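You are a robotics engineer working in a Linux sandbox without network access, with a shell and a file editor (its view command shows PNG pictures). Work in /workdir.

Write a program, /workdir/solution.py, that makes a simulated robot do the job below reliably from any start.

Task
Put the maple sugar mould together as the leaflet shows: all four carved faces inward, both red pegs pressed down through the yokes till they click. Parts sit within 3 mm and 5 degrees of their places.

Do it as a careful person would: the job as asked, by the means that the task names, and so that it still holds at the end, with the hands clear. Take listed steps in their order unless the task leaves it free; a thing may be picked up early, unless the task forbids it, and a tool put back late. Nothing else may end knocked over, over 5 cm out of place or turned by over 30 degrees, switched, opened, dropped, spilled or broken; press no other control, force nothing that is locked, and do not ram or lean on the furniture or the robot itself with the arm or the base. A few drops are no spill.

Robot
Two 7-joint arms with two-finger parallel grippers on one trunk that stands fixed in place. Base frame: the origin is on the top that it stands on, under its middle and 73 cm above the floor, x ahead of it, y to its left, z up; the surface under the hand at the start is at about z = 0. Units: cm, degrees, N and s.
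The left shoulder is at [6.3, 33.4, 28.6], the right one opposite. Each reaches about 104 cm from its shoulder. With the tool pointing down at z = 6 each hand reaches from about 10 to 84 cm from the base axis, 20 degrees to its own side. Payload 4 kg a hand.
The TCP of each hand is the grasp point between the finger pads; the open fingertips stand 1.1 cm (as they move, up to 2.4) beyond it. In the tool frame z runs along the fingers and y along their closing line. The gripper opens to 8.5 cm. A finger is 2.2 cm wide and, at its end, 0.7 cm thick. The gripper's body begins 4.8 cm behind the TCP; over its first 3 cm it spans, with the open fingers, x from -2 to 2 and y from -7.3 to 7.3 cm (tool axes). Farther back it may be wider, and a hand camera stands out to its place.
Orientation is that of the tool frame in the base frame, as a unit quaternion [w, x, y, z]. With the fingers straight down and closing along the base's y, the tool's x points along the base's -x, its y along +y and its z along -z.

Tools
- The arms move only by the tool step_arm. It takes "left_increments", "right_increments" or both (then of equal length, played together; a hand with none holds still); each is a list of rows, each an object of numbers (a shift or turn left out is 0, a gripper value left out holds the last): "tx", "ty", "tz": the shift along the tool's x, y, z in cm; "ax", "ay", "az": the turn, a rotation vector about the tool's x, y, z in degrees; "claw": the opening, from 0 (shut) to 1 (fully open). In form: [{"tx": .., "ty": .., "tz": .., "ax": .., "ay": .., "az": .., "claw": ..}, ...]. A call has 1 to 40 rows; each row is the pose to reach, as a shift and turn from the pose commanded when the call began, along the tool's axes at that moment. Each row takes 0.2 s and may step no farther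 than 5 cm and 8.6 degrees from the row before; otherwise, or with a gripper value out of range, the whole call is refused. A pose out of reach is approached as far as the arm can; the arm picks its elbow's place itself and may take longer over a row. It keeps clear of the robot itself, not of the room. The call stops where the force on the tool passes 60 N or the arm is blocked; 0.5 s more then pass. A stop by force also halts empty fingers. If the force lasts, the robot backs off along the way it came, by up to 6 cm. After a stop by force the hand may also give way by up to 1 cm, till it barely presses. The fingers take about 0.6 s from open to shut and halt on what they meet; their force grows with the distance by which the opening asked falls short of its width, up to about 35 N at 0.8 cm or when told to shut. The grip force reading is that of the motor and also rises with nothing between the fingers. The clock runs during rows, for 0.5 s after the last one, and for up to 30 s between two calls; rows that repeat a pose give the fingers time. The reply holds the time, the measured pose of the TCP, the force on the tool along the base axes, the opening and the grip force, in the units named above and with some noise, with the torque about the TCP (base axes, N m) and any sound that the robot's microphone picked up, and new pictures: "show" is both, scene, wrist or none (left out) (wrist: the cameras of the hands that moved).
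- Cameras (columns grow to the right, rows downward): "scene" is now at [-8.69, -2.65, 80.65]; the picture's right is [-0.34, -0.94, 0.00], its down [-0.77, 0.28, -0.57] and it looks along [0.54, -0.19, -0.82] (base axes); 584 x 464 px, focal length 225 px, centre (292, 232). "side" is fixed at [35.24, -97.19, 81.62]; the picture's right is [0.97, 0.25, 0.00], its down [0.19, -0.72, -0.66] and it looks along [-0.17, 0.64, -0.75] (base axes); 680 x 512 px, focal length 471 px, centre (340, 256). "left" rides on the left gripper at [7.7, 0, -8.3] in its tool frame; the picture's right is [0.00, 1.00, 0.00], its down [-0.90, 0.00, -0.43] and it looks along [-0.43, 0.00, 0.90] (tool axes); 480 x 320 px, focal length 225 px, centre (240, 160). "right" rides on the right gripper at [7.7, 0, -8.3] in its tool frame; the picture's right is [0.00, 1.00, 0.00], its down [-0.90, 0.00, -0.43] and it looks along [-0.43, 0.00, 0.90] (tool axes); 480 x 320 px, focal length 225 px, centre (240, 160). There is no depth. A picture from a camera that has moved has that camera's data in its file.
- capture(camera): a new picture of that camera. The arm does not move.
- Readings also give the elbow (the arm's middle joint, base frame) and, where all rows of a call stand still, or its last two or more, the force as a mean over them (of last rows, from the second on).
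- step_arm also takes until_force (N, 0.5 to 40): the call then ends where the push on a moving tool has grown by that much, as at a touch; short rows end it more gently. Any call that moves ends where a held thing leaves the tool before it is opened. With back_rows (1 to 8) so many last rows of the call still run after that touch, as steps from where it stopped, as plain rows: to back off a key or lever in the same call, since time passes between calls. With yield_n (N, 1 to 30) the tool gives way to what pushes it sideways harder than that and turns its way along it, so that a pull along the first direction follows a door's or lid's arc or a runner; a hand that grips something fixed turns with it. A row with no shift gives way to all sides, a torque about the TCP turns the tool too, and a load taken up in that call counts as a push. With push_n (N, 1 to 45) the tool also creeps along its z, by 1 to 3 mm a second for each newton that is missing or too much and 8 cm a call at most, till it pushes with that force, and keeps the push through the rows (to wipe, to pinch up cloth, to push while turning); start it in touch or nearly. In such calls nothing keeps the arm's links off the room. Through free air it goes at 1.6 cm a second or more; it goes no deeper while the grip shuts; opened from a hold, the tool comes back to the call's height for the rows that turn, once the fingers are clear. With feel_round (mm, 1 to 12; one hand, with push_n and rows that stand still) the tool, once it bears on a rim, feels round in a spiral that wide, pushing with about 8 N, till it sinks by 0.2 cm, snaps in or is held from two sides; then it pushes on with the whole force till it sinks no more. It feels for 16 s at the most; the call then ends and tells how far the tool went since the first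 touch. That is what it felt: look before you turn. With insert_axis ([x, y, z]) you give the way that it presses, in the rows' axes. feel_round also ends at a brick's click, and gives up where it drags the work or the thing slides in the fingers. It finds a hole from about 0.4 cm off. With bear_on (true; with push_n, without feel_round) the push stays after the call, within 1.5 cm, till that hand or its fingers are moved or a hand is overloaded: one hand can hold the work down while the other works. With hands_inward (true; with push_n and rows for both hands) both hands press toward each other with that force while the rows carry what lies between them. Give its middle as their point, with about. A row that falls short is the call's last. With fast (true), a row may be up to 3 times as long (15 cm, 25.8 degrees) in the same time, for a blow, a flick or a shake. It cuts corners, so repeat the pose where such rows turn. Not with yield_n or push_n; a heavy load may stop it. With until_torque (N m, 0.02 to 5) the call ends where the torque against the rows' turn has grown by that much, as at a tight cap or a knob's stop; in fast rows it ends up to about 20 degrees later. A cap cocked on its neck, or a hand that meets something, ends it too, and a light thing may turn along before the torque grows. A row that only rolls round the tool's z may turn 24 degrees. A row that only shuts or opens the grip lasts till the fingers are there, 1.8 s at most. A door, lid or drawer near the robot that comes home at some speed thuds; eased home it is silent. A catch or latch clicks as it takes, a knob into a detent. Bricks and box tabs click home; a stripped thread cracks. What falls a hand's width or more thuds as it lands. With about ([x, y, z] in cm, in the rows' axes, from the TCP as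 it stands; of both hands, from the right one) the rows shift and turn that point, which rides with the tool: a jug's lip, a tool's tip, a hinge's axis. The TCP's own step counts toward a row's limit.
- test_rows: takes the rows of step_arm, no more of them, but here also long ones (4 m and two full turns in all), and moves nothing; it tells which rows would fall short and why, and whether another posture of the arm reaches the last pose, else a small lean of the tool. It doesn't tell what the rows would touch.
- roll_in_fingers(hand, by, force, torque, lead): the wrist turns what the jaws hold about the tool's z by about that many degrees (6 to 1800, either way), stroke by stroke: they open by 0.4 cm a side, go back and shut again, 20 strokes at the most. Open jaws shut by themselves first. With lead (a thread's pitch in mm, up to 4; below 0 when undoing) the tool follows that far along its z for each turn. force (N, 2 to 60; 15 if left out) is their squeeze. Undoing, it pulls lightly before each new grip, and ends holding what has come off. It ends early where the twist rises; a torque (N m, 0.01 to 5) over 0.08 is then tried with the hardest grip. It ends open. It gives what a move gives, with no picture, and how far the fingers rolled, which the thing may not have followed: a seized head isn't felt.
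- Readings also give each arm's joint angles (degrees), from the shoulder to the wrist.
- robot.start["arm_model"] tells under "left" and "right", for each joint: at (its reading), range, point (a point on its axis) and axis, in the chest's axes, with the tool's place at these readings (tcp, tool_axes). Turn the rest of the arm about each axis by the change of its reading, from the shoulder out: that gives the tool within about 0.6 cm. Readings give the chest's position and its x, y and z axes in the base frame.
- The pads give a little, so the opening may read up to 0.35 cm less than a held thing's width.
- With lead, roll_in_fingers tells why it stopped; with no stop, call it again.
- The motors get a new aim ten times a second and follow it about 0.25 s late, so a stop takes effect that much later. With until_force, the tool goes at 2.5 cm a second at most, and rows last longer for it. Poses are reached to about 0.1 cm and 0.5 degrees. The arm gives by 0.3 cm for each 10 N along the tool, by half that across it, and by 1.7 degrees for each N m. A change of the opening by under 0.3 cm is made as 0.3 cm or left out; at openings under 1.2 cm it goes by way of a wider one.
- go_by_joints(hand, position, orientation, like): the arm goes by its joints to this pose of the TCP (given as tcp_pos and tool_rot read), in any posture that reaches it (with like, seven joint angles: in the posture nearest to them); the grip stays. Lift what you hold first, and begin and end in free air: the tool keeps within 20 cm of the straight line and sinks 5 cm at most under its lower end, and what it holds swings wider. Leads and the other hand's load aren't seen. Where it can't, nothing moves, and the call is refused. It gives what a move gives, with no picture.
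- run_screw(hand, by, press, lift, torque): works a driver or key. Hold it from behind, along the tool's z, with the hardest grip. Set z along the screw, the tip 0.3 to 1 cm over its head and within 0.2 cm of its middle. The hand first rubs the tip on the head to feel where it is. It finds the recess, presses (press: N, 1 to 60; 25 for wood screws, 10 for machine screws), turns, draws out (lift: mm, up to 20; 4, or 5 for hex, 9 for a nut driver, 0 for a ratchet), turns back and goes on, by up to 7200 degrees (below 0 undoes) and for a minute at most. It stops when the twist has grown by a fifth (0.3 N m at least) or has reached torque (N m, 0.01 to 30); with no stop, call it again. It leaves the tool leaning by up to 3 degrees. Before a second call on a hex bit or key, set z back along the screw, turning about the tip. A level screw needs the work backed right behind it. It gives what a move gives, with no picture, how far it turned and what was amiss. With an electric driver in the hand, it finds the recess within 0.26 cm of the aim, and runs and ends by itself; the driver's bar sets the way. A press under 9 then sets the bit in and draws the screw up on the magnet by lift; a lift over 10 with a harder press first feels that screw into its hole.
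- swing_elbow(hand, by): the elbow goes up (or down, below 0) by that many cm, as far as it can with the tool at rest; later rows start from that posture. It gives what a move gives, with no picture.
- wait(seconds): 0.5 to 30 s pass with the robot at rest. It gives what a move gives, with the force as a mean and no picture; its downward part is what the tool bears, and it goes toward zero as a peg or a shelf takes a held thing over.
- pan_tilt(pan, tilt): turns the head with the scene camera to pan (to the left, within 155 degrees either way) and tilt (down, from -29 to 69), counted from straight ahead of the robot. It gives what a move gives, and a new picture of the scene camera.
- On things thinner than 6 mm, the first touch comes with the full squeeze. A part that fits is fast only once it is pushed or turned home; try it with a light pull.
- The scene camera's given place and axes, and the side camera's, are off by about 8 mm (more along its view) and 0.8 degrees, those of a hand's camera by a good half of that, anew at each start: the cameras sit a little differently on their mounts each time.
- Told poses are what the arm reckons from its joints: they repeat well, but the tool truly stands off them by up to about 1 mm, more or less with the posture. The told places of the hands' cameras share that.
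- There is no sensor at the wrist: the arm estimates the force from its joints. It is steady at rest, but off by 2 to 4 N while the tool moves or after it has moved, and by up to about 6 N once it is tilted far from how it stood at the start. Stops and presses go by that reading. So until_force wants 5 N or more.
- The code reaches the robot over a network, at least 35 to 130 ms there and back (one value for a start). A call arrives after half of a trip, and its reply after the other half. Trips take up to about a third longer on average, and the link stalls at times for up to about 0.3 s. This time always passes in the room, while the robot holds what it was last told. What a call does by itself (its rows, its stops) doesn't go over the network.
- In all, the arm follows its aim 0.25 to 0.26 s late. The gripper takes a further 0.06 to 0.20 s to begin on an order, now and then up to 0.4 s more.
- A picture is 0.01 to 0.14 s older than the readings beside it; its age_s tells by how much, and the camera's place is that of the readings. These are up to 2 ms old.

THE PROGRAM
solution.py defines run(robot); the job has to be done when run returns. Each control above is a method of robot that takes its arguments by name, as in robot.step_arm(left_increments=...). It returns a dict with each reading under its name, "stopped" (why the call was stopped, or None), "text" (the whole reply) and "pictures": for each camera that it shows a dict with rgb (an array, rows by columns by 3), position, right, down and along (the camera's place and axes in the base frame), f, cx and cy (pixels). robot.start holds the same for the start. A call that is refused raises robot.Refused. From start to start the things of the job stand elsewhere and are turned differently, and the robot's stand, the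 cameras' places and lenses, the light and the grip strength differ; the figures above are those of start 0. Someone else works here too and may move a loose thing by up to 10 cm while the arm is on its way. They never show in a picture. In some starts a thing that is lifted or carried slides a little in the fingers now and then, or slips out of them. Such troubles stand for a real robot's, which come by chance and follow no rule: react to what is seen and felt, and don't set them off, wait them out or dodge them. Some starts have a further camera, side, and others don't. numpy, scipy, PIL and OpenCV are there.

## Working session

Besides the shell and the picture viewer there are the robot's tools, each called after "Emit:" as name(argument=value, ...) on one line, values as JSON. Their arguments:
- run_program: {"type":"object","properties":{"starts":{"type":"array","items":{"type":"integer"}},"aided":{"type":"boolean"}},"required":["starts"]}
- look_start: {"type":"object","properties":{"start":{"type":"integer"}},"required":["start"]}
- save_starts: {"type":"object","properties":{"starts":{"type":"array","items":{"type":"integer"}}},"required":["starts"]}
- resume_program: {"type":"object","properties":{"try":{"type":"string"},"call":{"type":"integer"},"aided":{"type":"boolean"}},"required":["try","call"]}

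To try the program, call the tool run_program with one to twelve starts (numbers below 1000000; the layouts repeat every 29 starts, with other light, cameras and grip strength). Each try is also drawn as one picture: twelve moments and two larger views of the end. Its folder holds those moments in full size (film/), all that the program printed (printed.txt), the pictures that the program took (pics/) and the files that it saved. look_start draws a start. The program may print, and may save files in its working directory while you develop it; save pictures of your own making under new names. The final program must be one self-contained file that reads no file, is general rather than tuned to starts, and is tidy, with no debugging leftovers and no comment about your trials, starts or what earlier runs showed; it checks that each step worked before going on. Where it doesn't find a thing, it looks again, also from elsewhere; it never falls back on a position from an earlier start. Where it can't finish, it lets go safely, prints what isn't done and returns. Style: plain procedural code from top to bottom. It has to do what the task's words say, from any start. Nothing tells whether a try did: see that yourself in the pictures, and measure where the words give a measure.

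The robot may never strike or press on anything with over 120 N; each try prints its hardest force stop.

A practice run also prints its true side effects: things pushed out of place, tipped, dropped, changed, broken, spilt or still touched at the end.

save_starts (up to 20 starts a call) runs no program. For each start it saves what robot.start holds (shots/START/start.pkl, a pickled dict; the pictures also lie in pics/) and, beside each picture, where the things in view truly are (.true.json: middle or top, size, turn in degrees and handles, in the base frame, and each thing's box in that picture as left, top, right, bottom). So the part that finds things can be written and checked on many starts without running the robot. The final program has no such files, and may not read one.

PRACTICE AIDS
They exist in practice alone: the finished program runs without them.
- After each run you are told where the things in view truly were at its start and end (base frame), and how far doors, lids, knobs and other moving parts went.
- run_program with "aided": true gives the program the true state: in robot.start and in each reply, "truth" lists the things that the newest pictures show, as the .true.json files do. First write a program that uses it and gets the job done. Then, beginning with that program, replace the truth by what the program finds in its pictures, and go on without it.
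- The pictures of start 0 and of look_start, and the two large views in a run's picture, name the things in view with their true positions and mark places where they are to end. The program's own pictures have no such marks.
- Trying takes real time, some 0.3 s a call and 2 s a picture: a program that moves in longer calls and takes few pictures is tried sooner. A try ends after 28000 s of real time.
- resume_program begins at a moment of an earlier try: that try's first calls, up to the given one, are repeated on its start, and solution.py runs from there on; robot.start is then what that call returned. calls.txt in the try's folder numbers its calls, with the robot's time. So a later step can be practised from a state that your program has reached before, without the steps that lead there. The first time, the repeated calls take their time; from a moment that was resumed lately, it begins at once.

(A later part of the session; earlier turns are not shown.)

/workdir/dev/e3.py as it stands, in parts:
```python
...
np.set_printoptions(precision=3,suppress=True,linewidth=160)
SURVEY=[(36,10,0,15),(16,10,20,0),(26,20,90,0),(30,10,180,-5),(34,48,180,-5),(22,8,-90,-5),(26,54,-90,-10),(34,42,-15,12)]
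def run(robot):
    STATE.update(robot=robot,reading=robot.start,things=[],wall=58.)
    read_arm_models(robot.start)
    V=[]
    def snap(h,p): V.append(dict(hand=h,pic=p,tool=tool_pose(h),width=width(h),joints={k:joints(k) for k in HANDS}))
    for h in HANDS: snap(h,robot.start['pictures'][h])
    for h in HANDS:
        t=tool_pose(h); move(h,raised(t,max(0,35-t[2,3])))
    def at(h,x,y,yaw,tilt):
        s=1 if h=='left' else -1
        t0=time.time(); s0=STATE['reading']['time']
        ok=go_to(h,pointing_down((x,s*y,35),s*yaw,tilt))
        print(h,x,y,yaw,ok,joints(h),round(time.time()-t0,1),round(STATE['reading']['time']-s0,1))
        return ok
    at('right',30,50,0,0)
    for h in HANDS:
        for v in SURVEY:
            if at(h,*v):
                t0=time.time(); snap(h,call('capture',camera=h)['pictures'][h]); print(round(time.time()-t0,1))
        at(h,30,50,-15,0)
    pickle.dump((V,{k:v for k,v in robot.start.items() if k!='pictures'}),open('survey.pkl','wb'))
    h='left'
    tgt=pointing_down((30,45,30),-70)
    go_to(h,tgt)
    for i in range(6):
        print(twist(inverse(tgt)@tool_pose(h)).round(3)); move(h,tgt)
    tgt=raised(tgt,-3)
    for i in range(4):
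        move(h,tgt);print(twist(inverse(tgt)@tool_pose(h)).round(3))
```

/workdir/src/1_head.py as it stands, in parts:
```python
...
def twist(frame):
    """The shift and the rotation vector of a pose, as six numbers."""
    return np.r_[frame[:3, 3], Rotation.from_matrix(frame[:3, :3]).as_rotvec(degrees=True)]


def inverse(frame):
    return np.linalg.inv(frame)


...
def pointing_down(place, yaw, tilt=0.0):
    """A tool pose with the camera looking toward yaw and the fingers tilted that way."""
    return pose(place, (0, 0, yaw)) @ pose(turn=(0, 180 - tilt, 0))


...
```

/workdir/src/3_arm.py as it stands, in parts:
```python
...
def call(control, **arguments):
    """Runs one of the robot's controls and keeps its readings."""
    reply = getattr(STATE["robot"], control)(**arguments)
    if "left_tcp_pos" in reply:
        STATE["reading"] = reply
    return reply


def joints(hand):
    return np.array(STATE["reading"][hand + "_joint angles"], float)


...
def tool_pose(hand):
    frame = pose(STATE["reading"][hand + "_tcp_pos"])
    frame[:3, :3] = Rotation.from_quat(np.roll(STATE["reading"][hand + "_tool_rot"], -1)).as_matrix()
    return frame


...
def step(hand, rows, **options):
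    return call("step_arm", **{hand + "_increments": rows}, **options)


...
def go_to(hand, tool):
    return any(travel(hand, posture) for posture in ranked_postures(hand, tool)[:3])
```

Emit:
run_program(starts=[1,2,9,16,17,25])

```text
start 1: the program ran to its end; ended at 122 s after 48 calls; force stops 0; side effects: none; picture: runs/005_start1/film.png
truly, at the start (base frame, cm): mould base middle [22.1, 14.3, 1.1], turned -32.0 degrees; mould side middle [20.3, 36.8, 3.3], turned -80.0 degrees; mould end middle [10.6, -3.0, 3.9], turned -63.0 degrees; notched yoke middle [3.0, -21.8, 1.5], turned 74.0 degrees; mould side middle [32.4, 44.7, 3.3], turned -88.0 degrees; mould end middle [24.3, -24.9, 3.9], turned -97.0 degrees; notched yoke middle [19.5, -39.7, 1.5], turned 93.0 degrees; locking peg middle [33.3, -27.5, 5.3], turned 84.0 degrees; locking peg middle [32.8, -32.5, 5.3], turned 84.0 degrees; water pitcher middle [46.2, 7.9, 9.5], turned 120.0 degrees; plastic tumbler middle [49.0, -28.0, 5.3], turned 90.0 degrees; plastic tumbler middle [46.0, -19.0, 5.3], turned 90.0 degrees; plastic tumbler middle [49.0, -10.0, 5.3], turned 90.0 degrees; peg block middle [33.0, -30.0, 1.6], turned -96.0 degrees; leaflet middle [49.7, 43.9, 13.3], turned -95.0 degrees
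truly, at the end (base frame, cm): mould base middle [22.1, 14.3, 1.1], turned -32.0 degrees; mould side middle [20.3, 36.8, 3.3], turned -80.0 degrees; mould end middle [10.6, -3.0, 3.9], turned -63.0 degrees; notched yoke middle [3.0, -21.8, 1.5], turned 74.0 degrees; mould side middle [32.4, 44.7, 3.3], turned -88.0 degrees; mould end middle [24.3, -24.9, 3.9], turned -97.0 degrees; notched yoke middle [19.5, -39.7, 1.5], turned 93.0 degrees; locking peg middle [33.3, -27.5, 5.3], turned 84.0 degrees; locking peg middle [32.8, -32.5, 5.3], turned 84.0 degrees; leaflet middle [49.7, 43.9, 13.3], turned -95.0 degrees; peg block middle [33.0, -30.0, 1.6], turned -96.0 degrees; plastic tumbler middle [49.0, -28.0, 5.3], turned 90.0 degrees; water pitcher middle [46.2, 7.9, 9.5], turned 120.0 degrees
right 30 50 0 True [ -36.4   -2.    -1.   100.6    0.1   81.7 -144.4] 8.1 15.5
left 36 10 0 True [ 42.4   1.4  -3.8  99.1  11.6  69.5 130.7] 1.7 2.7
0.4
left 16 10 20 True [ 61.6  -8.1  -3.7 106.   -0.6  82.2  95. ] 1.3 2.7
0.4
left 26 20 90 True [ 32.4 -10.   -0.2 107.5   0.   82.6  57.3] 1.3 2.6
0.3
left 30 10 180 True [ 36.4   0.8 -10.9  98.    4.1  78.  -47.9] 3.1 6.1
0.4
left 34 48 180 True [-22.3  -2.5   8.4 101.2  -2.3  76.9  30.9] 2.7 4.8
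0.3
left 22 8 -90 True [  47.     1.8  -13.1   97.2    2.8   85.6 -150.2] 5.0 9.9
0.4
left 26 54 -90 True [-34.1  -8.    3.9 106.7   8.5  75.1 -53.8] 2.8 5.7
0.4
left 34 42 -15 True [ -28.8   -9.3   -1.8  108.1   -8.8   72.4 -136. ] 2.4 5.0
0.3
left 30 50 -15 True [ -32.5   -2.5    3.2  101.    -0.1   81.4 -129.1] 0.7 1.3
right 36 10 0 True [ 31.9   1.8 -14.3  98.7  11.7  69.6 130.4] 7.2 14.5
0.4
right 16 10 20 True [ 64.5  -8.4  -1.4 106.1  -0.2  82.1  94.4] 1.3 2.7
0.3
right 26 20 90 True [ 32.5 -10.1  -0.1 107.5  -0.1  82.4  57.4] 1.4 2.7
0.4
right 30 10 180 True [ 36.6   0.5 -10.7  98.3   4.1  77.6 -47.9] 3.0 6.0
0.4
right 34 48 180 True [-20.1  -2.7  10.5 101.4  -2.3  76.8  31.2] 2.4 4.8
0.3
right 22 8 -90 True [  53.4    1.5   -6.4   97.4    2.5   85.4 -149.7] 5.0 9.9
0.4
right 26 54 -90 True [-35.5  -7.8   2.4 106.6   8.5  75.2 -53.9] 3.1 5.7
0.4
right 34 42 -15 True [ -26.9   -9.2   -0.4  108.    -8.3   72.4 -136.3] 2.6 4.9
0.3
right 30 50 -15 True [ -30.7   -2.5    4.7  101.1    0.1   81.3 -129.6] 0.7 1.3
[-0.009 -0.003 -0.02   0.131  0.188 -0.11 ]
[ 0.013 -0.006 -0.02   0.056 -0.319 -0.11 ]
[-0.013  0.006  0.01  -0.188  0.131  0.209]
[ 0.019  0.007  0.02  -0.094  0.066  0.209]
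[ 0.022 -0.003  0.02   0.16   0.028 -0.204]
[-0.     0.     0.     0.16   0.028 -0.11 ]
[-0.016  0.015 -0.04  -0.131 -0.188  0.303]
[-0.022  0.003 -0.03  -0.291 -0.216 -0.204]
[-0.032 -0.001  0.09  -0.056  0.319  0.303]
[-0.026  0.012  0.    -0.056  0.319 -0.204]

start 2: the program ran to its end; ended at 112 s after 48 calls; force stops 0; side effects: none; picture: runs/005_start2/film.png
truly, at the start (base frame, cm): mould base middle [17.9, 5.0, 1.1], turned -109.0 degrees; mould side middle [18.5, 34.6, 3.3], turned -84.0 degrees; mould end middle [20.2, -23.6, 3.9], turned -116.0 degrees; notched yoke middle [29.9, -14.4, 1.5], turned 52.0 degrees; mould side middle [24.5, 37.9, 3.3], turned -92.0 degrees; mould end middle [17.8, -35.5, 3.9], turned -94.0 degrees; notched yoke middle [10.3, -21.5, 1.5], turned 132.0 degrees; locking peg middle [30.0, -26.7, 5.3], turned 97.0 degrees; locking peg middle [30.6, -31.7, 5.3], turned 97.0 degrees; plastic tumbler middle [49.0, -38.0, 5.3], turned 90.0 degrees; plastic tumbler middle [46.0, -29.0, 5.3], turned 90.0 degrees; water pitcher middle [46.2, -2.1, 9.5], turned 120.0 degrees; plastic tumbler middle [49.0, -20.0, 5.3], turned 90.0 degrees; peg block middle [30.3, -29.2, 1.6], turned -83.0 degrees; leaflet middle [46.9, 35.7, 13.3], turned -96.0 degrees
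truly, at the end (base frame, cm): mould base middle [17.9, 5.0, 1.1], turned -109.0 degrees; mould side middle [18.5, 34.6, 3.3], turned -84.0 degrees; mould end middle [20.2, -23.6, 3.9], turned -116.0 degrees; notched yoke middle [29.9, -14.4, 1.5], turned 52.0 degrees; mould side middle [24.5, 37.9, 3.3], turned -92.0 degrees; mould end middle [17.8, -35.5, 3.9], turned -94.0 degrees; notched yoke middle [10.3, -21.5, 1.5], turned 132.0 degrees; locking peg middle [30.0, -26.7, 5.3], turned 97.0 degrees; locking peg middle [30.6, -31.7, 5.3], turned 97.0 degrees; leaflet middle [46.9, 35.7, 13.3], turned -96.0 degrees; plastic tumbler middle [49.0, -38.0, 5.3], turned 90.0 degrees; peg block middle [30.3, -29.2, 1.6], turned -83.0 degrees; plastic tumbler middle [46.0, -29.0, 5.3], turned 90.0 degrees
truly, parts that move: cubby 11 door turns from 0 (shut) to 95 (open) degrees: 0 at the start, 0 to 0 on the way, 0 at the end; cubby 12 door turns from 0 (shut) to 95 (open) degrees: 0 at the start, 0 to 0 on the way, 0 at the end
right 30 50 0 True [ -24.4   -2.6   10.5  101.1    0.6   81.5 -145.2] 2.2 4.2
left 36 10 0 True [ 41.    1.4  -5.2  99.   11.7  69.5 130.7] 1.8 2.8
0.3
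left 16 10 20 True [ 63.3  -8.2  -2.7 105.9  -0.2  82.3  94.2] 1.4 2.7
0.5
left 26 20 90 True [ 32.6 -10.2   0.1 107.7  -0.1  82.4  57.6] 1.5 2.9
0.3
left 30 10 180 True [ 36.4   0.8 -10.8  98.1   4.   77.9 -47.8] 3.0 6.1
0.4
left 34 48 180 True [-20.   -2.4  10.4 101.2  -2.1  77.1  30.6] 2.4 4.8
0.3
left 22 8 -90 True [  49.     1.6  -11.    97.3    2.7   85.4 -150.1] 4.9 9.9
0.4
left 26 54 -90 True [-37.2  -7.8   1.2 106.6   8.1  75.2 -53.5] 3.1 5.8
0.5
left 34 42 -15 True [ -27.8   -9.4   -1.3  108.3   -8.4   72.1 -136.2] 2.7 5.0
0.4
left 30 50 -15 True [ -31.7   -2.3    4.   100.9   -0.1   81.5 -129.2] 0.8 1.3
right 36 10 0 True [ 38.7   1.4  -7.8  99.3  12.   69.1 130.5] 7.5 14.6
0.5
right 16 10 20 True [ 62.6  -8.3  -3.2 106.1  -0.3  82.1  94.3] 1.4 3.0
0.3
right 26 20 90 True [ 33.4 -10.1   0.7 107.5   0.   82.6  57.2] 1.4 2.7
0.4
right 30 10 180 True [ 37.6   0.7  -9.4  98.1   3.8  77.9 -47.8] 3.0 6.1
0.4
right 34 48 180 True [-21.1  -2.6   9.4 101.2  -2.2  77.   31.1] 2.4 4.8
0.4
right 22 8 -90 True [  50.5    1.5   -9.4   97.4    2.7   85.4 -150.1] 4.9 9.9
0.4
right 26 54 -90 True [-35.6  -7.9   2.5 106.6   8.1  75.1 -53.5] 2.9 5.7
0.4
right 34 42 -15 True [ -26.8   -9.3   -0.5  108.2   -8.2   72.1 -136.9] 2.5 5.0
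0.4
right 30 50 -15 True [ -30.7   -2.5    4.8  101.     0.1   81.4 -129.5] 0.7 1.3
[ 0.006  0.013  0.04   0.16   0.028 -0.204]
[ 0.009  0.003 -0.07   0.16   0.028  0.369]
[ 0.013 -0.006  0.03  -0.507  0.075 -0.204]
[ 0.009  0.003  0.02  -0.     0.    -0.11 ]
[ 0.009  0.003  0.03  -0.     0.    -0.11 ]
[-0.104 -0.006 -0.06   0.     0.     0.369]
[-0.015 -0.016 -0.02   0.094 -0.066 -0.204]
[-0.053 -0.03  -0.07   0.     0.     0.369]
[ 0.061  0.097  0.06   0.16   0.028 -0.204]
[-0.056 -0.052 -0.03  -0.     0.    -0.11 ]

start 9: the program ran to its end; ended at 112 s after 48 calls; force stops 0; side effects: none; picture: runs/005_start9/film.png
truly, at the start (base frame, cm): mould base middle [16.3, -14.8, 1.1], turned 14.0 degrees; mould side middle [21.2, 12.1, 3.3], turned -68.0 degrees; mould end middle [19.2, -37.1, 3.9], turned -115.0 degrees; notched yoke middle [4.4, -51.5, 1.5], turned -158.0 degrees; mould side middle [29.7, 17.2, 3.3], turned -100.0 degrees; mould end middle [32.4, -40.2, 3.9], turned -89.0 degrees; notched yoke middle [19.0, -61.8, 1.5], turned -164.0 degrees; locking peg middle [35.9, -48.2, 5.3], turned 63.0 degrees; locking peg middle [33.6, -52.7, 5.3], turned 63.0 degrees; plastic tumbler middle [49.0, -58.0, 5.3], turned 90.0 degrees; plastic tumbler middle [46.0, -49.0, 5.3], turned 90.0 degrees; peg block middle [34.8, -50.4, 1.6], turned -117.0 degrees; plastic tumbler middle [49.0, -40.0, 5.3], turned 90.0 degrees; water pitcher middle [46.2, -22.1, 9.5], turned 120.0 degrees; leaflet middle [49.6, 16.5, 13.3], turned -84.0 degrees
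truly, at the end (base frame, cm): mould base middle [16.3, -14.8, 1.1], turned 14.0 degrees; mould side middle [21.2, 12.1, 3.3], turned -68.0 degrees; mould end middle [19.2, -37.1, 3.9], turned -115.0 degrees; notched yoke middle [4.4, -51.5, 1.5], turned -158.0 degrees; mould side middle [29.7, 17.2, 3.3], turned -100.0 degrees; mould end middle [32.4, -40.2, 3.9], turned -89.0 degrees; notched yoke middle [19.0, -61.8, 1.5], turned -164.0 degrees; locking peg middle [35.9, -48.2, 5.3], turned 63.0 degrees; locking peg middle [33.6, -52.7, 5.3], turned 63.0 degrees; cubby 12 door middle [42.9, 72.1, 37.8], turned to 0.0 degrees (shut 0.0, open 95.0); peg block middle [34.8, -50.4, 1.6], turned -117.0 degrees; cubby 11 door middle [12.9, 72.1, 37.8], turned to 0.0 degrees (shut 0.0, open 95.0); plastic tumbler middle [46.0, -49.0, 5.3], turned 90.0 degrees; plastic tumbler middle [49.0, -58.0, 5.3], turned 90.0 degrees; plastic tumbler middle [49.0, -40.0, 5.3], turned 90.0 degrees; leaflet middle [49.6, 16.5, 13.3], turned -84.0 degrees
truly, parts that move: cubby 12 door turns from 0 (shut) to 95 (open) degrees: 0 at the start, 0 to 0 on the way, 0 at the end; cubby 11 door turns from 0 (shut) to 95 (open) degrees: 0 at the start, 0 to 0 on the way, 0 at the end
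right 30 50 0 True [ -27.9   -2.8    7.2  101.2    0.4   81.3 -144.9] 1.1 2.0
left 36 10 0 True [ 40.4   1.5  -5.8  99.   11.6  69.6 130.6] 2.2 4.0
0.6
left 16 10 20 True [ 64.   -8.4  -1.8 106.2  -0.2  82.   94.4] 1.3 2.7
0.3
left 26 20 90 True [ 35.3 -10.2   2.1 107.5   0.4  82.6  56.8] 1.4 2.8
0.4
left 30 10 180 True [ 34.9   0.9 -12.4  97.9   4.1  78.  -48. ] 3.0 6.1
0.4
left 34 48 180 True [-23.1  -2.4   7.3 101.1  -2.2  77.1  31.1] 2.4 4.9
0.4
left 22 8 -90 True [  45.6    1.7  -14.4   97.2    2.8   85.6 -150.2] 5.4 10.0
0.4
left 26 54 -90 True [-33.5  -8.1   4.5 106.7   8.4  75.2 -53.6] 3.1 5.7
0.4
left 34 42 -15 True [ -28.3   -9.2   -1.5  108.1   -8.6   72.4 -136. ] 2.6 5.1
0.5
left 30 50 -15 True [ -32.2   -2.5    3.7  101.    -0.2   81.4 -129.2] 0.7 1.5
right 36 10 0 True [ 39.6   1.4  -6.3  99.2  11.4  69.3 130.8] 7.3 14.6
0.4
right 16 10 20 True [ 64.4  -8.5  -1.7 106.2  -0.1  82.   94.3] 1.4 2.7
0.4
right 26 20 90 True [ 32.6 -10.3   0.  107.7  -0.1  82.2  57.3] 1.4 2.8
0.4
right 30 10 180 True [ 36.4   0.6 -10.7  98.2   3.9  77.7 -47.7] 3.1 6.1
0.4
right 34 48 180 True [-22.   -2.3   8.5 101.   -2.2  77.2  30.9] 2.5 4.9
0.4
right 22 8 -90 True [  48.7    1.7  -11.3   97.3    2.6   85.5 -150.5] 5.2 9.9
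0.4
right 26 54 -90 True [-36.4  -7.8   1.6 106.5   8.4  75.3 -53.6] 3.1 5.9
0.4
right 34 42 -15 True [ -27.2   -9.3   -0.8  108.1   -8.3   72.4 -136.5] 2.9 5.1
0.4
right 30 50 -15 True [ -31.1   -2.5    4.4  101.     0.1   81.4 -129.5] 0.7 1.3
[ 0.009  0.003 -0.03   0.094 -0.066 -0.11 ]
[ 0.021  0.029  0.08   0.094 -0.066 -0.11 ]
[-0.026  0.012 -0.04  -0.15   0.385  0.369]
[-0.003  0.009 -0.04   0.094 -0.066 -0.11 ]
[-0.007  0.019 -0.04   0.094 -0.066 -0.11 ]
[ 0.062 -0.084  0.09   0.094 -0.066 -0.11 ]
[-0.085 -0.031  0.04   0.038  0.254 -0.204]
[-0.007  0.019  0.02   0.038  0.254 -0.204]
[ 0.049 -0.046 -0.03   0.347 -0.103  0.303]
[-0.019 -0.007 -0.05  -0.16  -0.028 -0.11 ]

start 16: the program ran to its end; ended at 136 s after 50 calls; force stops 0; side effects: none; picture: runs/005_start16/film.png
truly, at the start (base frame, cm): mould base middle [20.5, 24.3, 1.1], turned -107.0 degrees; mould side middle [13.4, 49.7, 3.3], turned -61.0 degrees; mould end middle [11.4, 1.8, 3.9], turned -107.0 degrees; notched yoke middle [12.2, -12.7, 1.5], turned 159.0 degrees; mould side middle [27.1, 51.0, 3.3], turned -104.0 degrees; mould end middle [20.0, -13.8, 3.9], turned -104.0 degrees; notched yoke middle [20.5, 6.0, 1.5], turned -118.0 degrees; locking peg middle [27.5, -16.3, 5.3], turned 123.0 degrees; locking peg middle [30.3, -20.4, 5.3], turned 123.0 degrees; leaflet middle [44.6, 47.8, 13.3], turned -90.0 degrees; water pitcher middle [41.2, 12.9, 9.5], turned 120.0 degrees; plastic tumbler middle [44.0, -5.0, 5.3], turned 90.0 degrees; plastic tumbler middle [41.0, -14.0, 5.3], turned 90.0 degrees; peg block middle [28.9, -18.3, 1.6], turned -57.0 degrees; plastic tumbler middle [44.0, -23.0, 5.3], turned 90.0 degrees
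truly, at the end (base frame, cm): mould base middle [20.5, 24.3, 1.1], turned -107.0 degrees; mould side middle [13.4, 49.7, 3.3], turned -61.0 degrees; mould end middle [11.4, 1.8, 3.9], turned -107.0 degrees; notched yoke middle [12.2, -12.7, 1.5], turned 159.0 degrees; mould side middle [27.1, 51.0, 3.3], turned -104.0 degrees; mould end middle [20.0, -13.8, 3.9], turned -104.0 degrees; notched yoke middle [20.5, 6.0, 1.5], turned -118.0 degrees; locking peg middle [27.5, -16.3, 5.3], turned 123.0 degrees; locking peg middle [30.3, -20.4, 5.3], turned 123.0 degrees; leaflet middle [44.6, 47.8, 13.3], turned -90.0 degrees; water pitcher middle [41.2, 12.9, 9.5], turned 120.0 degrees; plastic tumbler middle [44.0, -23.0, 5.3], turned 90.0 degrees
right 30 50 0 True [ -32.5   -2.4    2.9  100.9    0.1   81.5 -144.4] 9.1 15.6
left 36 10 0 True [ 34.8   1.6 -11.7  98.9  12.1  69.4 130.3] 9.0 15.6
0.6
left 16 10 20 True [ 64.2  -8.5  -1.7 106.3  -0.2  81.9  94.5] 1.4 2.7
0.4
left 26 20 90 True [ 32.9 -10.1   0.4 107.6  -0.1  82.4  57.3] 1.4 2.7
0.5
left 30 10 180 True [ 36.9   0.7 -10.2  98.1   3.9  77.9 -47.9] 3.3 6.2
0.5
left 34 48 180 True [-18.8  -2.5  11.5 101.2  -2.2  77.   31. ] 3.0 4.8
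0.4
left 22 8 -90 True [  52.2    1.6   -8.    97.3    2.9   85.6 -150.5] 5.4 10.0
0.4
left 26 54 -90 True [-37.5  -7.9   1.2 106.6   7.9  75.  -53. ] 3.1 5.7
0.4
left 34 42 -15 True [ -28.    -9.4   -1.5  108.2   -8.4   72.2 -136.6] 2.5 5.0
0.4
left 30 50 -15 True [ -31.8   -2.4    3.7  100.9    0.1   81.4 -129.5] 0.7 1.4
right 36 10 0 True [ 35.5   1.6 -10.7  99.   11.8  69.3 130.7] 7.4 14.6
0.4
right 16 10 20 True [ 64.6  -8.6  -1.3 106.3  -0.2  82.   94.3] 1.5 2.7
0.4
right 26 20 90 True [ 33.1 -10.1   0.6 107.5  -0.2  82.5  57.6] 1.5 2.7
0.5
right 30 10 180 True [ 37.6   0.7  -9.7  98.2   4.1  77.8 -48. ] 3.1 6.2
0.4
right 34 48 180 True [-17.2  -2.6  12.8 101.4  -1.8  76.9  30.6] 2.5 4.8
0.4
right 22 8 -90 True [  49.3    1.6  -10.8   97.3    2.8   85.5 -150.2] 5.1 10.0
0.4
right 26 54 -90 True [-35.6  -7.8   2.4 106.6   8.4  75.2 -53.5] 2.9 5.7
0.4
right 34 42 -15 True [ -29.5   -9.1   -2.6  107.9   -8.7   72.6 -136.1] 2.4 5.1
0.4
right 30 50 -15 True [ -33.1   -2.1    2.3  100.7    0.1   81.7 -129.4] 0.7 1.3
[-0.032  0.031 -0.03  -0.     0.    -0.204]
[-0.01  -0.089  0.07   0.     0.     0.209]
[ 0.052  0.062 -0.04   0.     0.     0.209]
[-0.064  0.03  -0.03  -0.     0.    -0.269]
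[ 0.067 -0.008  0.05  -0.094  0.066  0.209]
[ 0.025  0.02   0.03  -0.094  0.066 -0.269]
[ 0.068 -0.071  0.02   0.16   0.028 -0.363]
[-0.083  0.023  0.08   0.094 -0.066  0.303]
[ 0.063  0.002 -0.03   0.094 -0.066  0.303]
[ 0.067 -0.008 -0.03   0.094 -0.066 -0.269]

start 17: the program ran to its end; ended at 134 s after 48 calls; force stops 0; side effects: none; picture: runs/005_start17/film.png
truly, at the start (base frame, cm): mould base middle [30.2, 20.6, 1.1], turned 104.0 degrees; mould side middle [20.5, 44.8, 3.3], turned -61.0 degrees; mould end middle [26.4, -1.1, 3.9], turned -124.0 degrees; notched yoke middle [16.8, 23.2, 1.5], turned 155.0 degrees; mould side middle [38.9, 43.7, 3.3], turned -113.0 degrees; mould end middle [21.0, -21.5, 3.9], turned -122.0 degrees; notched yoke middle [3.9, 12.7, 1.5], turned -88.0 degrees; locking peg middle [32.0, -21.7, 5.3], turned 127.0 degrees; locking peg middle [35.0, -25.7, 5.3], turned 127.0 degrees; leaflet middle [55.6, 48.4, 13.3], turned -91.0 degrees; plastic tumbler middle [54.0, -5.0, 5.3], turned 90.0 degrees; water pitcher middle [51.2, 12.9, 9.5], turned 120.0 degrees; plastic tumbler middle [51.0, -14.0, 5.3], turned 90.0 degrees; peg block middle [33.5, -23.7, 1.6], turned -53.0 degrees; plastic tumbler middle [54.0, -23.0, 5.3], turned 90.0 degrees
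truly, at the end (base frame, cm): mould base middle [30.2, 20.6, 1.1], turned 104.0 degrees; mould side middle [20.5, 44.8, 3.3], turned -61.0 degrees; mould end middle [26.4, -1.1, 3.9], turned -124.0 degrees; notched yoke middle [16.8, 23.2, 1.5], turned 155.0 degrees; mould side middle [38.9, 43.7, 3.3], turned -113.0 degrees; mould end middle [21.0, -21.5, 3.9], turned -122.0 degrees; notched yoke middle [3.9, 12.7, 1.5], turned -88.0 degrees; locking peg middle [32.0, -21.7, 5.3], turned 127.0 degrees; locking peg middle [35.0, -25.7, 5.3], turned 127.0 degrees; leaflet middle [55.6, 48.4, 13.3], turned -91.0 degrees; water pitcher middle [51.2, 12.9, 9.5], turned 120.0 degrees; peg block middle [33.5, -23.7, 1.6], turned -53.0 degrees
right 30 50 0 True [ -34.2   -2.4    1.2  100.9    0.2   81.4 -144.4] 7.4 14.8
left 36 10 0 True [ 37.9   1.6  -8.5  98.9  11.8  69.6 130.3] 7.3 14.6
0.4
left 16 10 20 True [ 62.7  -8.2  -3.3 106.1  -0.2  82.1  94.3] 1.4 2.7
0.4
left 26 20 90 True [ 32.8 -10.    0.2 107.5  -0.1  82.6  57.4] 1.4 2.9
0.4
left 30 10 180 True [ 37.2   0.9 -10.   97.9   4.   78.  -47.9] 3.0 6.1
0.4
left 34 48 180 True [-22.7  -2.7   7.9 101.4  -2.4  76.8  31.1] 2.4 4.8
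0.3
left 22 8 -90 True [  45.5    1.6  -14.6   97.3    2.9   85.4 -150.5] 5.5 9.9
0.4
left 26 54 -90 True [-34.4  -8.    3.5 106.6   8.4  75.3 -53.7] 3.2 5.7
0.4
left 34 42 -15 True [ -29.1   -9.1   -2.2  108.    -8.7   72.5 -135.9] 2.5 5.0
0.4
left 30 50 -15 True [ -32.8   -2.4    2.8  101.     0.    81.3 -129.6] 0.7 1.3
right 36 10 0 True [ 32.9   1.6 -13.5  99.   12.   69.4 130.3] 7.2 14.6
0.4
right 16 10 20 True [ 63.8  -8.2  -2.2 106.   -0.2  82.2  94. ] 1.4 2.6
0.3
right 26 20 90 True [ 34.9 -10.1   1.9 107.5   0.2  82.5  56.9] 1.4 2.7
0.4
right 30 10 180 True [ 40.3   0.7  -6.4  98.2   3.5  77.9 -47.2] 3.1 6.1
0.4
right 34 48 180 True [-18.6  -2.6  11.7 101.3  -2.   77.   30.6] 2.6 4.8
0.3
right 22 8 -90 True [  49.5    1.6  -10.3   97.3    2.7   85.4 -149.9] 5.3 9.9
0.4
right 26 54 -90 True [-36.8  -7.8   1.5 106.4   8.1  75.4 -53.4] 3.1 5.7
0.3
right 34 42 -15 True [ -27.    -9.3   -0.3  108.1   -8.6   72.3 -136. ] 2.6 5.0
0.4
right 30 50 -15 True [ -30.9   -2.5    4.8  101.    -0.2   81.4 -129. ] 0.7 1.3
[ 0.015  0.048  0.02   0.066  0.094 -0.11 ]
[ 0.015 -0.101  0.01   0.066  0.094 -0.11 ]
[ 0.028  0.01   0.01   0.066  0.094 -0.11 ]
[-0.055  0.033 -0.08  -0.197 -0.281  0.303]
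[ 0.034  0.023  0.04  -0.197 -0.281  0.303]
[-0.07   0.017  0.04   0.291  0.216 -0.204]
[ 0.031  0.032 -0.03   0.028 -0.16   0.209]
[ 0.009  0.035 -0.01   0.028 -0.16   0.209]
[-0.001  0.032 -0.01   0.009  0.413 -0.363]
[-0.049 -0.071 -0.01  -0.066 -0.094  0.209]

start 25: the program ran to its end; ended at 126 s after 48 calls; force stops 0; side effects: none; picture: runs/005_start25/film.png
truly, at the start (base frame, cm): mould base middle [33.4, 11.5, 1.1], turned -93.0 degrees; mould side middle [14.3, 26.4, 3.3], turned -99.0 degrees; mould end middle [34.6, -18.7, 3.9], turned -63.0 degrees; notched yoke middle [44.3, -28.2, 1.5], turned -177.0 degrees; mould side middle [28.5, 39.2, 3.3], turned -109.0 degrees; mould end middle [19.8, -21.5, 3.9], turned -53.0 degrees; notched yoke middle [26.6, -19.5, 1.5], turned 6.0 degrees; locking peg middle [36.1, -30.6, 5.3], turned 91.0 degrees; locking peg middle [36.2, -35.6, 5.3], turned 91.0 degrees; plastic tumbler middle [51.0, -24.0, 5.3], turned 90.0 degrees; plastic tumbler middle [54.0, -15.0, 5.3], turned 90.0 degrees; plastic tumbler middle [54.0, -33.0, 5.3], turned 90.0 degrees; water pitcher middle [51.2, 2.9, 9.5], turned 120.0 degrees; peg block middle [36.1, -33.1, 1.6], turned -89.0 degrees; leaflet middle [55.9, 41.2, 13.3], turned -90.0 degrees
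truly, at the end (base frame, cm): mould base middle [33.4, 11.5, 1.1], turned -93.0 degrees; mould side middle [14.3, 26.4, 3.3], turned -99.0 degrees; mould end middle [34.6, -18.7, 3.9], turned -63.0 degrees; notched yoke middle [44.3, -28.2, 1.5], turned -177.0 degrees; mould side middle [28.5, 39.2, 3.3], turned -109.0 degrees; mould end middle [19.8, -21.5, 3.9], turned -53.0 degrees; notched yoke middle [26.6, -19.5, 1.5], turned 6.0 degrees; locking peg middle [36.1, -30.6, 5.3], turned 91.0 degrees; locking peg middle [36.2, -35.6, 5.3], turned 91.0 degrees; leaflet middle [55.9, 41.2, 13.3], turned -90.0 degrees; peg block middle [36.1, -33.1, 1.6], turned -89.0 degrees; plastic tumbler middle [54.0, -33.0, 5.3], turned 90.0 degrees; plastic tumbler middle [51.0, -24.0, 5.3], turned 90.0 degrees
truly, parts that move: cubby 11 door turns from 0 (shut) to 95 (open) degrees: 0 at the start, 0 to 0 on the way, 0 at the end
right 30 50 0 True [ -35.8   -2.4   -0.2  100.9    0.    81.4 -144.3] 8.0 15.3
left 36 10 0 True [ 38.3   1.6  -7.9  98.9  11.5  69.6 130.7] 2.0 3.2
0.3
left 16 10 20 True [ 63.2  -8.3  -2.6 106.1  -0.3  82.1  94.4] 1.4 2.8
0.4
left 26 20 90 True [ 34.2 -10.1   1.3 107.6   0.1  82.5  56.9] 1.5 2.8
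0.4
left 30 10 180 True [ 38.8   0.6  -8.2  98.2   3.9  77.8 -47.6] 3.1 6.3
0.5
left 34 48 180 True [-17.6  -2.6  12.8 101.3  -2.1  77.   30.9] 2.6 5.0
0.4
left 22 8 -90 True [  50.7    1.5   -9.2   97.3    2.7   85.6 -150.3] 5.2 10.1
0.5
left 26 54 -90 True [-35.   -7.9   3.2 106.6   8.2  75.2 -53.6] 3.0 5.8
0.5
left 34 42 -15 True [ -28.9   -9.2   -1.9  108.1   -8.8   72.4 -135.9] 2.6 5.2
0.5
left 30 50 -15 True [ -32.7   -2.3    3.1  100.9   -0.1   81.5 -129.4] 0.7 1.4
right 36 10 0 True [ 32.9   1.6 -13.3  99.   11.7  69.3 130.5] 7.7 14.7
0.4
right 16 10 20 True [ 63.7  -8.4  -2.1 106.1  -0.3  82.2  94.3] 1.4 2.8
0.4
right 26 20 90 True [ 31.8  -9.9  -0.3 107.4  -0.3  82.6  57.6] 1.4 2.9
0.5
right 30 10 180 True [ 35.5   0.7 -11.8  98.1   4.2  77.8 -48. ] 3.0 6.2
0.4
right 34 48 180 True [-22.5  -2.5   7.8 101.2  -2.1  77.   30.7] 2.5 5.0
0.4
right 22 8 -90 True [  49.     1.5  -11.    97.4    2.7   85.4 -150.4] 5.0 10.1
0.4
right 26 54 -90 True [-36.2  -7.7   1.9 106.4   8.3  75.4 -53.7] 2.9 5.8
0.5
right 34 42 -15 True [ -27.5   -9.3   -0.9  108.2   -8.4   72.3 -136.7] 2.6 5.2
0.4
right 30 50 -15 True [ -31.2   -2.5    4.2  101.     0.2   81.5 -129.5] 0.7 1.4
[ 0.034  0.023 -0.07   0.188 -0.131  0.05 ]
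[-0.073  0.026  0.09  -0.282  0.197 -0.11 ]
[ 0.084 -0.055 -0.02  -0.188  0.131 -0.11 ]
[-0.029  0.021  0.01   0.375 -0.263 -0.11 ]
[-0.038 -0.014 -0.01  -0.188  0.132  0.369]
[ 0.079 -0.014 -0.03  -0.188  0.131 -0.11 ]
[-0.025 -0.02   0.09  -0.094  0.066 -0.11 ]
[-0.021  0.056 -0.06  -0.282  0.197  0.209]
[ 0.014 -0.038  0.05   0.375 -0.263 -0.11 ]
[-0.021  0.056 -0.07  -0.188  0.131 -0.11 ]
```

```bash
cd /workdir; ls runs; cat runs/*_start25/printed.txt | tr '\n' '|'
```

```text
003_start0
004_start13
005_start1
005_start16
005_start17
005_start2
005_start25
005_start9
right 30 50 0 True [ -35.8   -2.4   -0.2  100.9    0.    81.4 -144.3] 8.0 15.3|left 36 10 0 True [ 38.3   1.6  -7.9  98.9  11.5  69.6 130.7] 2.0 3.2|0.3|left 16 10 20 True [ 63.2  -8.3  -2.6 106.1  -0.3  82.1  94.4] 1.4 2.8|0.4|left 26 20 90 True [ 34.2 -10.1   1.3 107.6   0.1  82.5  56.9] 1.5 2.8|0.4|left 30 10 180 True [ 38.8   0.6  -8.2  98.2   3.9  77.8 -47.6] 3.1 6.3|0.5|left 34 48 180 True [-17.6  -2.6  12.8 101.3  -2.1  77.   30.9] 2.6 5.0|0.4|left 22 8 -90 True [  50.7    1.5   -9.2   97.3    2.7   85.6 -150.3] 5.2 10.1|0.5|left 26 54 -90 True [-35.   -7.9   3.2 106.6   8.2  75.2 -53.6] 3.0 5.8|0.5|left 34 42 -15 True [ -28.9   -9.2   -1.9  108.1   -8.8   72.4 -135.9] 2.6 5.2|0.5|left 30 50 -15 True [ -32.7   -2.3    3.1  100.9   -0.1   81.5 -129.4] 0.7 1.4|right 36 10 0 True [ 32.9   1.6 -13.3  99.   11.7  69.3 130.5] 7.7 14.7|0.4|right 16 10 20 True [ 63.7  -8.4  -2.1 106.1  -0.3  82.2  94.3] 1.4 2.8|0.4|right 26 20 90 True [ 31.8  -9.9  -0.3 107.4  -0.3  82.6  57.6] 1.4 2.9|0.5|right 30 10 180 True [ 35.5   0.7 -11.8  98.1   4.2  77.8 -48. ] 3.0 6.2|0.4|right 34 48 180 True [-22.5  -2.5   7.8 101.2  -2.1  77.   30.7] 2.5 5.0|0.4|right 22 8 -90 True [  49.     1.5  -11.    97.4    2.7   85.4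 -150.4] 5.0 10.1|0.4|right 26 54 -90 True [-36.2  -7.7   1.9 106.4   8.3  75.4 -53.7] 2.9 5.8|0.5|right 34 42 -15 True [ -27.5   -9.3   -0.9  108.2   -8.4   72.3 -136.7] 2.6 5.2|0.4|right 30 50 -15 True [ -31.2   -2.5    4.2  101.     0.2   81.5 -129.5] 0.7 1.4|[ 0.034  0.023 -0.07   0.188 -0.131  0.05 ]|[-0.073  0.026  0.09  -0.282  0.197 -0.11 ]|[ 0.084 -0.055 -0.02  -0.188  0.131 -0.11 ]|[-0.029  0.021  0.01   0.375 -0.263 -0.11 ]|[-0.038 -0.014 -0.01  -0.188  0.132  0.369]|[ 0.079 -0.014 -0.03  -0.188  0.131 -0.11 ]|[-0.025 -0.02   0.09  -0.094  0.066 -0.11 ]|[-0.021  0.056 -0.06  -0.282  0.197  0.209]|[ 0.014 -0.038  0.05   0.375 -0.263 -0.11 ]|[-0.021  0.056 -0.07  -0.188  0.131 -0.11 ]|
```

```bash
cd /workdir
python3 - <<'E'
s=open('dev/e3.py').read()
s=s[:s.index("    h='left'\n")].replace("print(h,x,y,yaw,ok","(h,x,y,yaw,ok").replace("; print(round(time.time()-t0,1))","").replace("(26,54,-90,-10)","(26,50,-90,-12)")
s+='''    h='left'
    L=[]
    tgt=pointing_down((30,25,30),-70)
    go_to(h,tgt)
    def rec(tag): L.append((tag,twist(inverse(tgt)@tool_pose(h)),joints(h)))
    for i in range(4): call('wait',seconds=1.0); rec('wait')
    for k,d in (('ty',.03),('tx',.03),('az',.12)):
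        for sg in (1,-1):
            for i in range(7): step(h,[{k:d*sg}]); rec(k+str(sg))
    for i in range(10): step(h,[{'tz':.2}]); rec('tz')
    for i in range(4): step(h,[{'tz':-1}]); rec('up');step(h,[{'tz':.5},{'tz':1},{'tz':1}]); rec('dn')
    open('log.txt','w').write('\\n'.join(f'{a} {b.round(2)} {c}' for a,b,c in L))
'''
open('dev/e3.py','w').write(s)
E
cat src/1_head.py src/3_arm.py dev/e3.py > solution.py
```

```text
(no output)
```

Emit:
run_program(starts=[4,5,8,27])

```text
start 4: the program ran to its end; ended at 169 s after 102 calls; force stops 0; side effects: none; picture: runs/006_start4/film.png
truly, at the start (base frame, cm): mould base middle [33.4, 11.8, 1.1], turned -86.0 degrees; mould side middle [26.4, 34.6, 3.3], turned -72.0 degrees; mould end middle [12.7, -16.4, 3.9], turned -111.0 degrees; notched yoke middle [21.5, 6.7, 1.5], turned 149.0 degrees; mould side middle [36.7, 41.6, 3.3], turned -99.0 degrees; mould end middle [26.7, -20.6, 3.9], turned -89.0 degrees; notched yoke middle [19.5, -27.9, 1.5], turned 43.0 degrees; locking peg middle [42.0, -22.7, 5.3], turned 60.0 degrees; locking peg middle [39.5, -27.0, 5.3], turned 60.0 degrees; plastic tumbler middle [51.0, -24.0, 5.3], turned 90.0 degrees; water pitcher middle [51.2, 2.9, 9.5], turned 120.0 degrees; plastic tumbler middle [54.0, -33.0, 5.3], turned 90.0 degrees; plastic tumbler middle [54.0, -15.0, 5.3], turned 90.0 degrees; peg block middle [40.8, -24.8, 1.6], turned -120.0 degrees; leaflet middle [53.6, 40.4, 13.3], turned -86.0 degrees
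truly, at the end (base frame, cm): mould base middle [33.4, 11.8, 1.1], turned -86.0 degrees; mould side middle [26.4, 34.6, 3.3], turned -72.0 degrees; mould end middle [12.7, -16.4, 3.9], turned -111.0 degrees; notched yoke middle [21.5, 6.7, 1.5], turned 149.0 degrees; mould side middle [36.7, 41.6, 3.3], turned -99.0 degrees; mould end middle [26.7, -20.6, 3.9], turned -89.0 degrees; notched yoke middle [19.5, -27.9, 1.5], turned 43.0 degrees; locking peg middle [42.0, -22.7, 5.3], turned 60.0 degrees; locking peg middle [39.5, -27.0, 5.3], turned 60.0 degrees; leaflet middle [53.6, 40.4, 13.3], turned -86.0 degrees; water pitcher middle [51.2, 2.9, 9.5], turned 120.0 degrees; plastic tumbler middle [54.0, -33.0, 5.3], turned 90.0 degrees; peg block middle [40.8, -24.8, 1.6], turned -120.0 degrees; plastic tumbler middle [51.0, -24.0, 5.3], turned 90.0 degrees

start 5: the program ran to its end; ended at 158 s after 102 calls; force stops 0; side effects: none; picture: runs/006_start5/film.png
truly, at the start (base frame, cm): mould base middle [20.2, 8.0, 1.1], turned -89.0 degrees; mould side middle [23.1, 36.4, 3.3], turned -102.0 degrees; mould end middle [25.9, -17.9, 3.9], turned -119.0 degrees; notched yoke middle [18.6, -35.1, 1.5], turned 128.0 degrees; mould side middle [28.7, 34.0, 3.3], turned -89.0 degrees; mould end middle [30.1, -26.1, 3.9], turned -93.0 degrees; notched yoke middle [10.3, -22.4, 1.5], turned -45.0 degrees; locking peg middle [33.3, -38.6, 5.3], turned 92.0 degrees; locking peg middle [33.4, -43.6, 5.3], turned 92.0 degrees; water pitcher middle [46.2, -2.1, 9.5], turned 120.0 degrees; plastic tumbler middle [49.0, -38.0, 5.3], turned 90.0 degrees; plastic tumbler middle [46.0, -29.0, 5.3], turned 90.0 degrees; plastic tumbler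 middle [49.0, -20.0, 5.3], turned 90.0 degrees; peg block middle [33.4, -41.1, 1.6], turned -88.0 degrees; leaflet middle [44.4, 33.9, 13.3], turned -99.0 degrees
truly, at the end (base frame, cm): mould base middle [20.2, 8.0, 1.1], turned -89.0 degrees; mould side middle [23.1, 36.4, 3.3], turned -102.0 degrees; mould end middle [25.9, -17.9, 3.9], turned -119.0 degrees; notched yoke middle [18.6, -35.1, 1.5], turned 128.0 degrees; mould side middle [28.7, 34.0, 3.3], turned -89.0 degrees; mould end middle [30.1, -26.1, 3.9], turned -93.0 degrees; notched yoke middle [10.3, -22.4, 1.5], turned -45.0 degrees; locking peg middle [33.3, -38.6, 5.3], turned 92.0 degrees; locking peg middle [33.4, -43.6, 5.3], turned 92.0 degrees; leaflet middle [44.4, 33.9, 13.3], turned -99.0 degrees; peg block middle [33.4, -41.1, 1.6], turned -88.0 degrees; water pitcher middle [46.2, -2.1, 9.5], turned 120.0 degrees; plastic tumbler middle [49.0, -38.0, 5.3], turned 90.0 degrees; plastic tumbler middle [46.0, -29.0, 5.3], turned 90.0 degrees
truly, parts that move: cubby 11 door turns from 0 (shut) to 95 (open) degrees: 0 at the start, 0 to 0 on the way, 0 at the end; cubby 12 door turns from 0 (shut) to 95 (open) degrees: 0 at the start, 0 to 0 on the way, 0 at the end

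start 8: the program ran to its end; ended at 173 s after 102 calls; force stops 0; side effects: none; picture: runs/006_start8/film.png
truly, at the start (base frame, cm): mould base middle [15.7, 10.6, 1.1], turned -87.0 degrees; mould side middle [21.9, 34.3, 3.3], turned -75.0 degrees; mould end middle [23.3, -20.6, 3.9], turned -113.0 degrees; notched yoke middle [18.6, -12.7, 1.5], turned -106.0 degrees; mould side middle [36.5, 30.4, 3.3], turned -59.0 degrees; mould end middle [27.9, -27.7, 3.9], turned -90.0 degrees; notched yoke middle [36.5, -20.8, 1.5], turned -144.0 degrees; locking peg middle [36.7, -30.9, 5.3], turned 74.0 degrees; locking peg middle [35.3, -35.7, 5.3], turned 74.0 degrees; water pitcher middle [51.2, -2.1, 9.5], turned 120.0 degrees; plastic tumbler middle [51.0, -29.0, 5.3], turned 90.0 degrees; plastic tumbler middle [54.0, -20.0, 5.3], turned 90.0 degrees; plastic tumbler middle [54.0, -38.0, 5.3], turned 90.0 degrees; leaflet middle [55.5, 34.8, 13.3], turned -86.0 degrees; peg block middle [36.0, -33.3, 1.6], turned -106.0 degrees
truly, at the end (base frame, cm): mould base middle [15.7, 10.6, 1.1], turned -87.0 degrees; mould side middle [21.9, 34.3, 3.3], turned -75.0 degrees; mould end middle [23.3, -20.6, 3.9], turned -113.0 degrees; notched yoke middle [18.6, -12.7, 1.5], turned -106.0 degrees; mould side middle [36.5, 30.4, 3.3], turned -59.0 degrees; mould end middle [27.9, -27.7, 3.9], turned -90.0 degrees; notched yoke middle [36.5, -20.8, 1.5], turned -144.0 degrees; locking peg middle [36.7, -30.9, 5.3], turned 74.0 degrees; locking peg middle [35.3, -35.7, 5.3], turned 74.0 degrees; leaflet middle [55.5, 34.8, 13.3], turned -86.0 degrees; peg block middle [36.0, -33.3, 1.6], turned -106.0 degrees; water pitcher middle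 [51.2, -2.1, 9.5], turned 120.0 degrees; plastic tumbler middle [54.0, -38.0, 5.3], turned 90.0 degrees; plastic tumbler middle [51.0, -29.0, 5.3], turned 90.0 degrees
truly, parts that move: cubby 11 door turns from 0 (shut) to 95 (open) degrees: 0 at the start, 0 to 0 on the way, 0 at the end

start 27: the program ran to its end; ended at 152 s after 102 calls; force stops 0; side effects: none; picture: runs/006_start27/film.png
truly, at the start (base frame, cm): mould base middle [14.0, -17.9, 1.1], turned -4.0 degrees; mould side middle [14.6, 1.2, 3.3], turned -97.0 degrees; mould end middle [29.4, -44.4, 3.9], turned -83.0 degrees; notched yoke middle [29.2, -30.3, 1.5], turned 6.0 degrees; mould side middle [27.3, 1.2, 3.3], turned -119.0 degrees; mould end middle [19.0, -54.6, 3.9], turned -110.0 degrees; notched yoke middle [17.1, -38.8, 1.5], turned -18.0 degrees; locking peg middle [36.1, -54.9, 5.3], turned 85.0 degrees; locking peg middle [35.7, -59.9, 5.3], turned 85.0 degrees; plastic tumbler middle [49.0, -58.0, 5.3], turned 90.0 degrees; plastic tumbler middle [46.0, -49.0, 5.3], turned 90.0 degrees; plastic tumbler middle [49.0, -40.0, 5.3], turned 90.0 degrees; peg block middle [35.9, -57.4, 1.6], turned -95.0 degrees; leaflet middle [51.3, 15.3, 13.3], turned -90.0 degrees; water pitcher middle [46.2, -22.1, 9.5], turned 120.0 degrees
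truly, at the end (base frame, cm): mould base middle [14.0, -17.9, 1.1], turned -4.0 degrees; mould side middle [14.6, 1.2, 3.3], turned -97.0 degrees; mould end middle [29.4, -44.4, 3.9], turned -83.0 degrees; notched yoke middle [29.2, -30.3, 1.5], turned 6.0 degrees; mould side middle [27.3, 1.2, 3.3], turned -119.0 degrees; mould end middle [19.0, -54.6, 3.9], turned -110.0 degrees; notched yoke middle [17.1, -38.8, 1.5], turned -18.0 degrees; locking peg middle [36.1, -54.9, 5.3], turned 85.0 degrees; locking peg middle [35.7, -59.9, 5.3], turned 85.0 degrees; leaflet middle [51.3, 15.3, 13.3], turned -90.0 degrees; plastic tumbler middle [46.0, -49.0, 5.3], turned 90.0 degrees; peg block middle [35.9, -57.4, 1.6], turned -95.0 degrees; plastic tumbler middle [49.0, -58.0, 5.3], turned 90.0 degrees; plastic tumbler middle [49.0, -40.0, 5.3], turned 90.0 degrees; water pitcher middle [46.2, -22.1, 9.5], turned 120.0 degrees
truly, parts that move: cubby 12 door turns from 0 (shut) to 95 (open) degrees: 0 at the start, 0 to 0 on the way, 0 at the end; cubby 11 door turns from 0 (shut) to 95 (open) degrees: 0 at the start, 0 to 0 on the way, 0 at the end; cubby 8 door turns from 0 (shut) to 95 (open) degrees: 0 at the start, 0 to 0 on the way, 0 at the end; cubby 7 door turns from 0 (shut) to 95 (open) degrees: 0 at the start, 0 to 0 on the way, 0 at the end
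```

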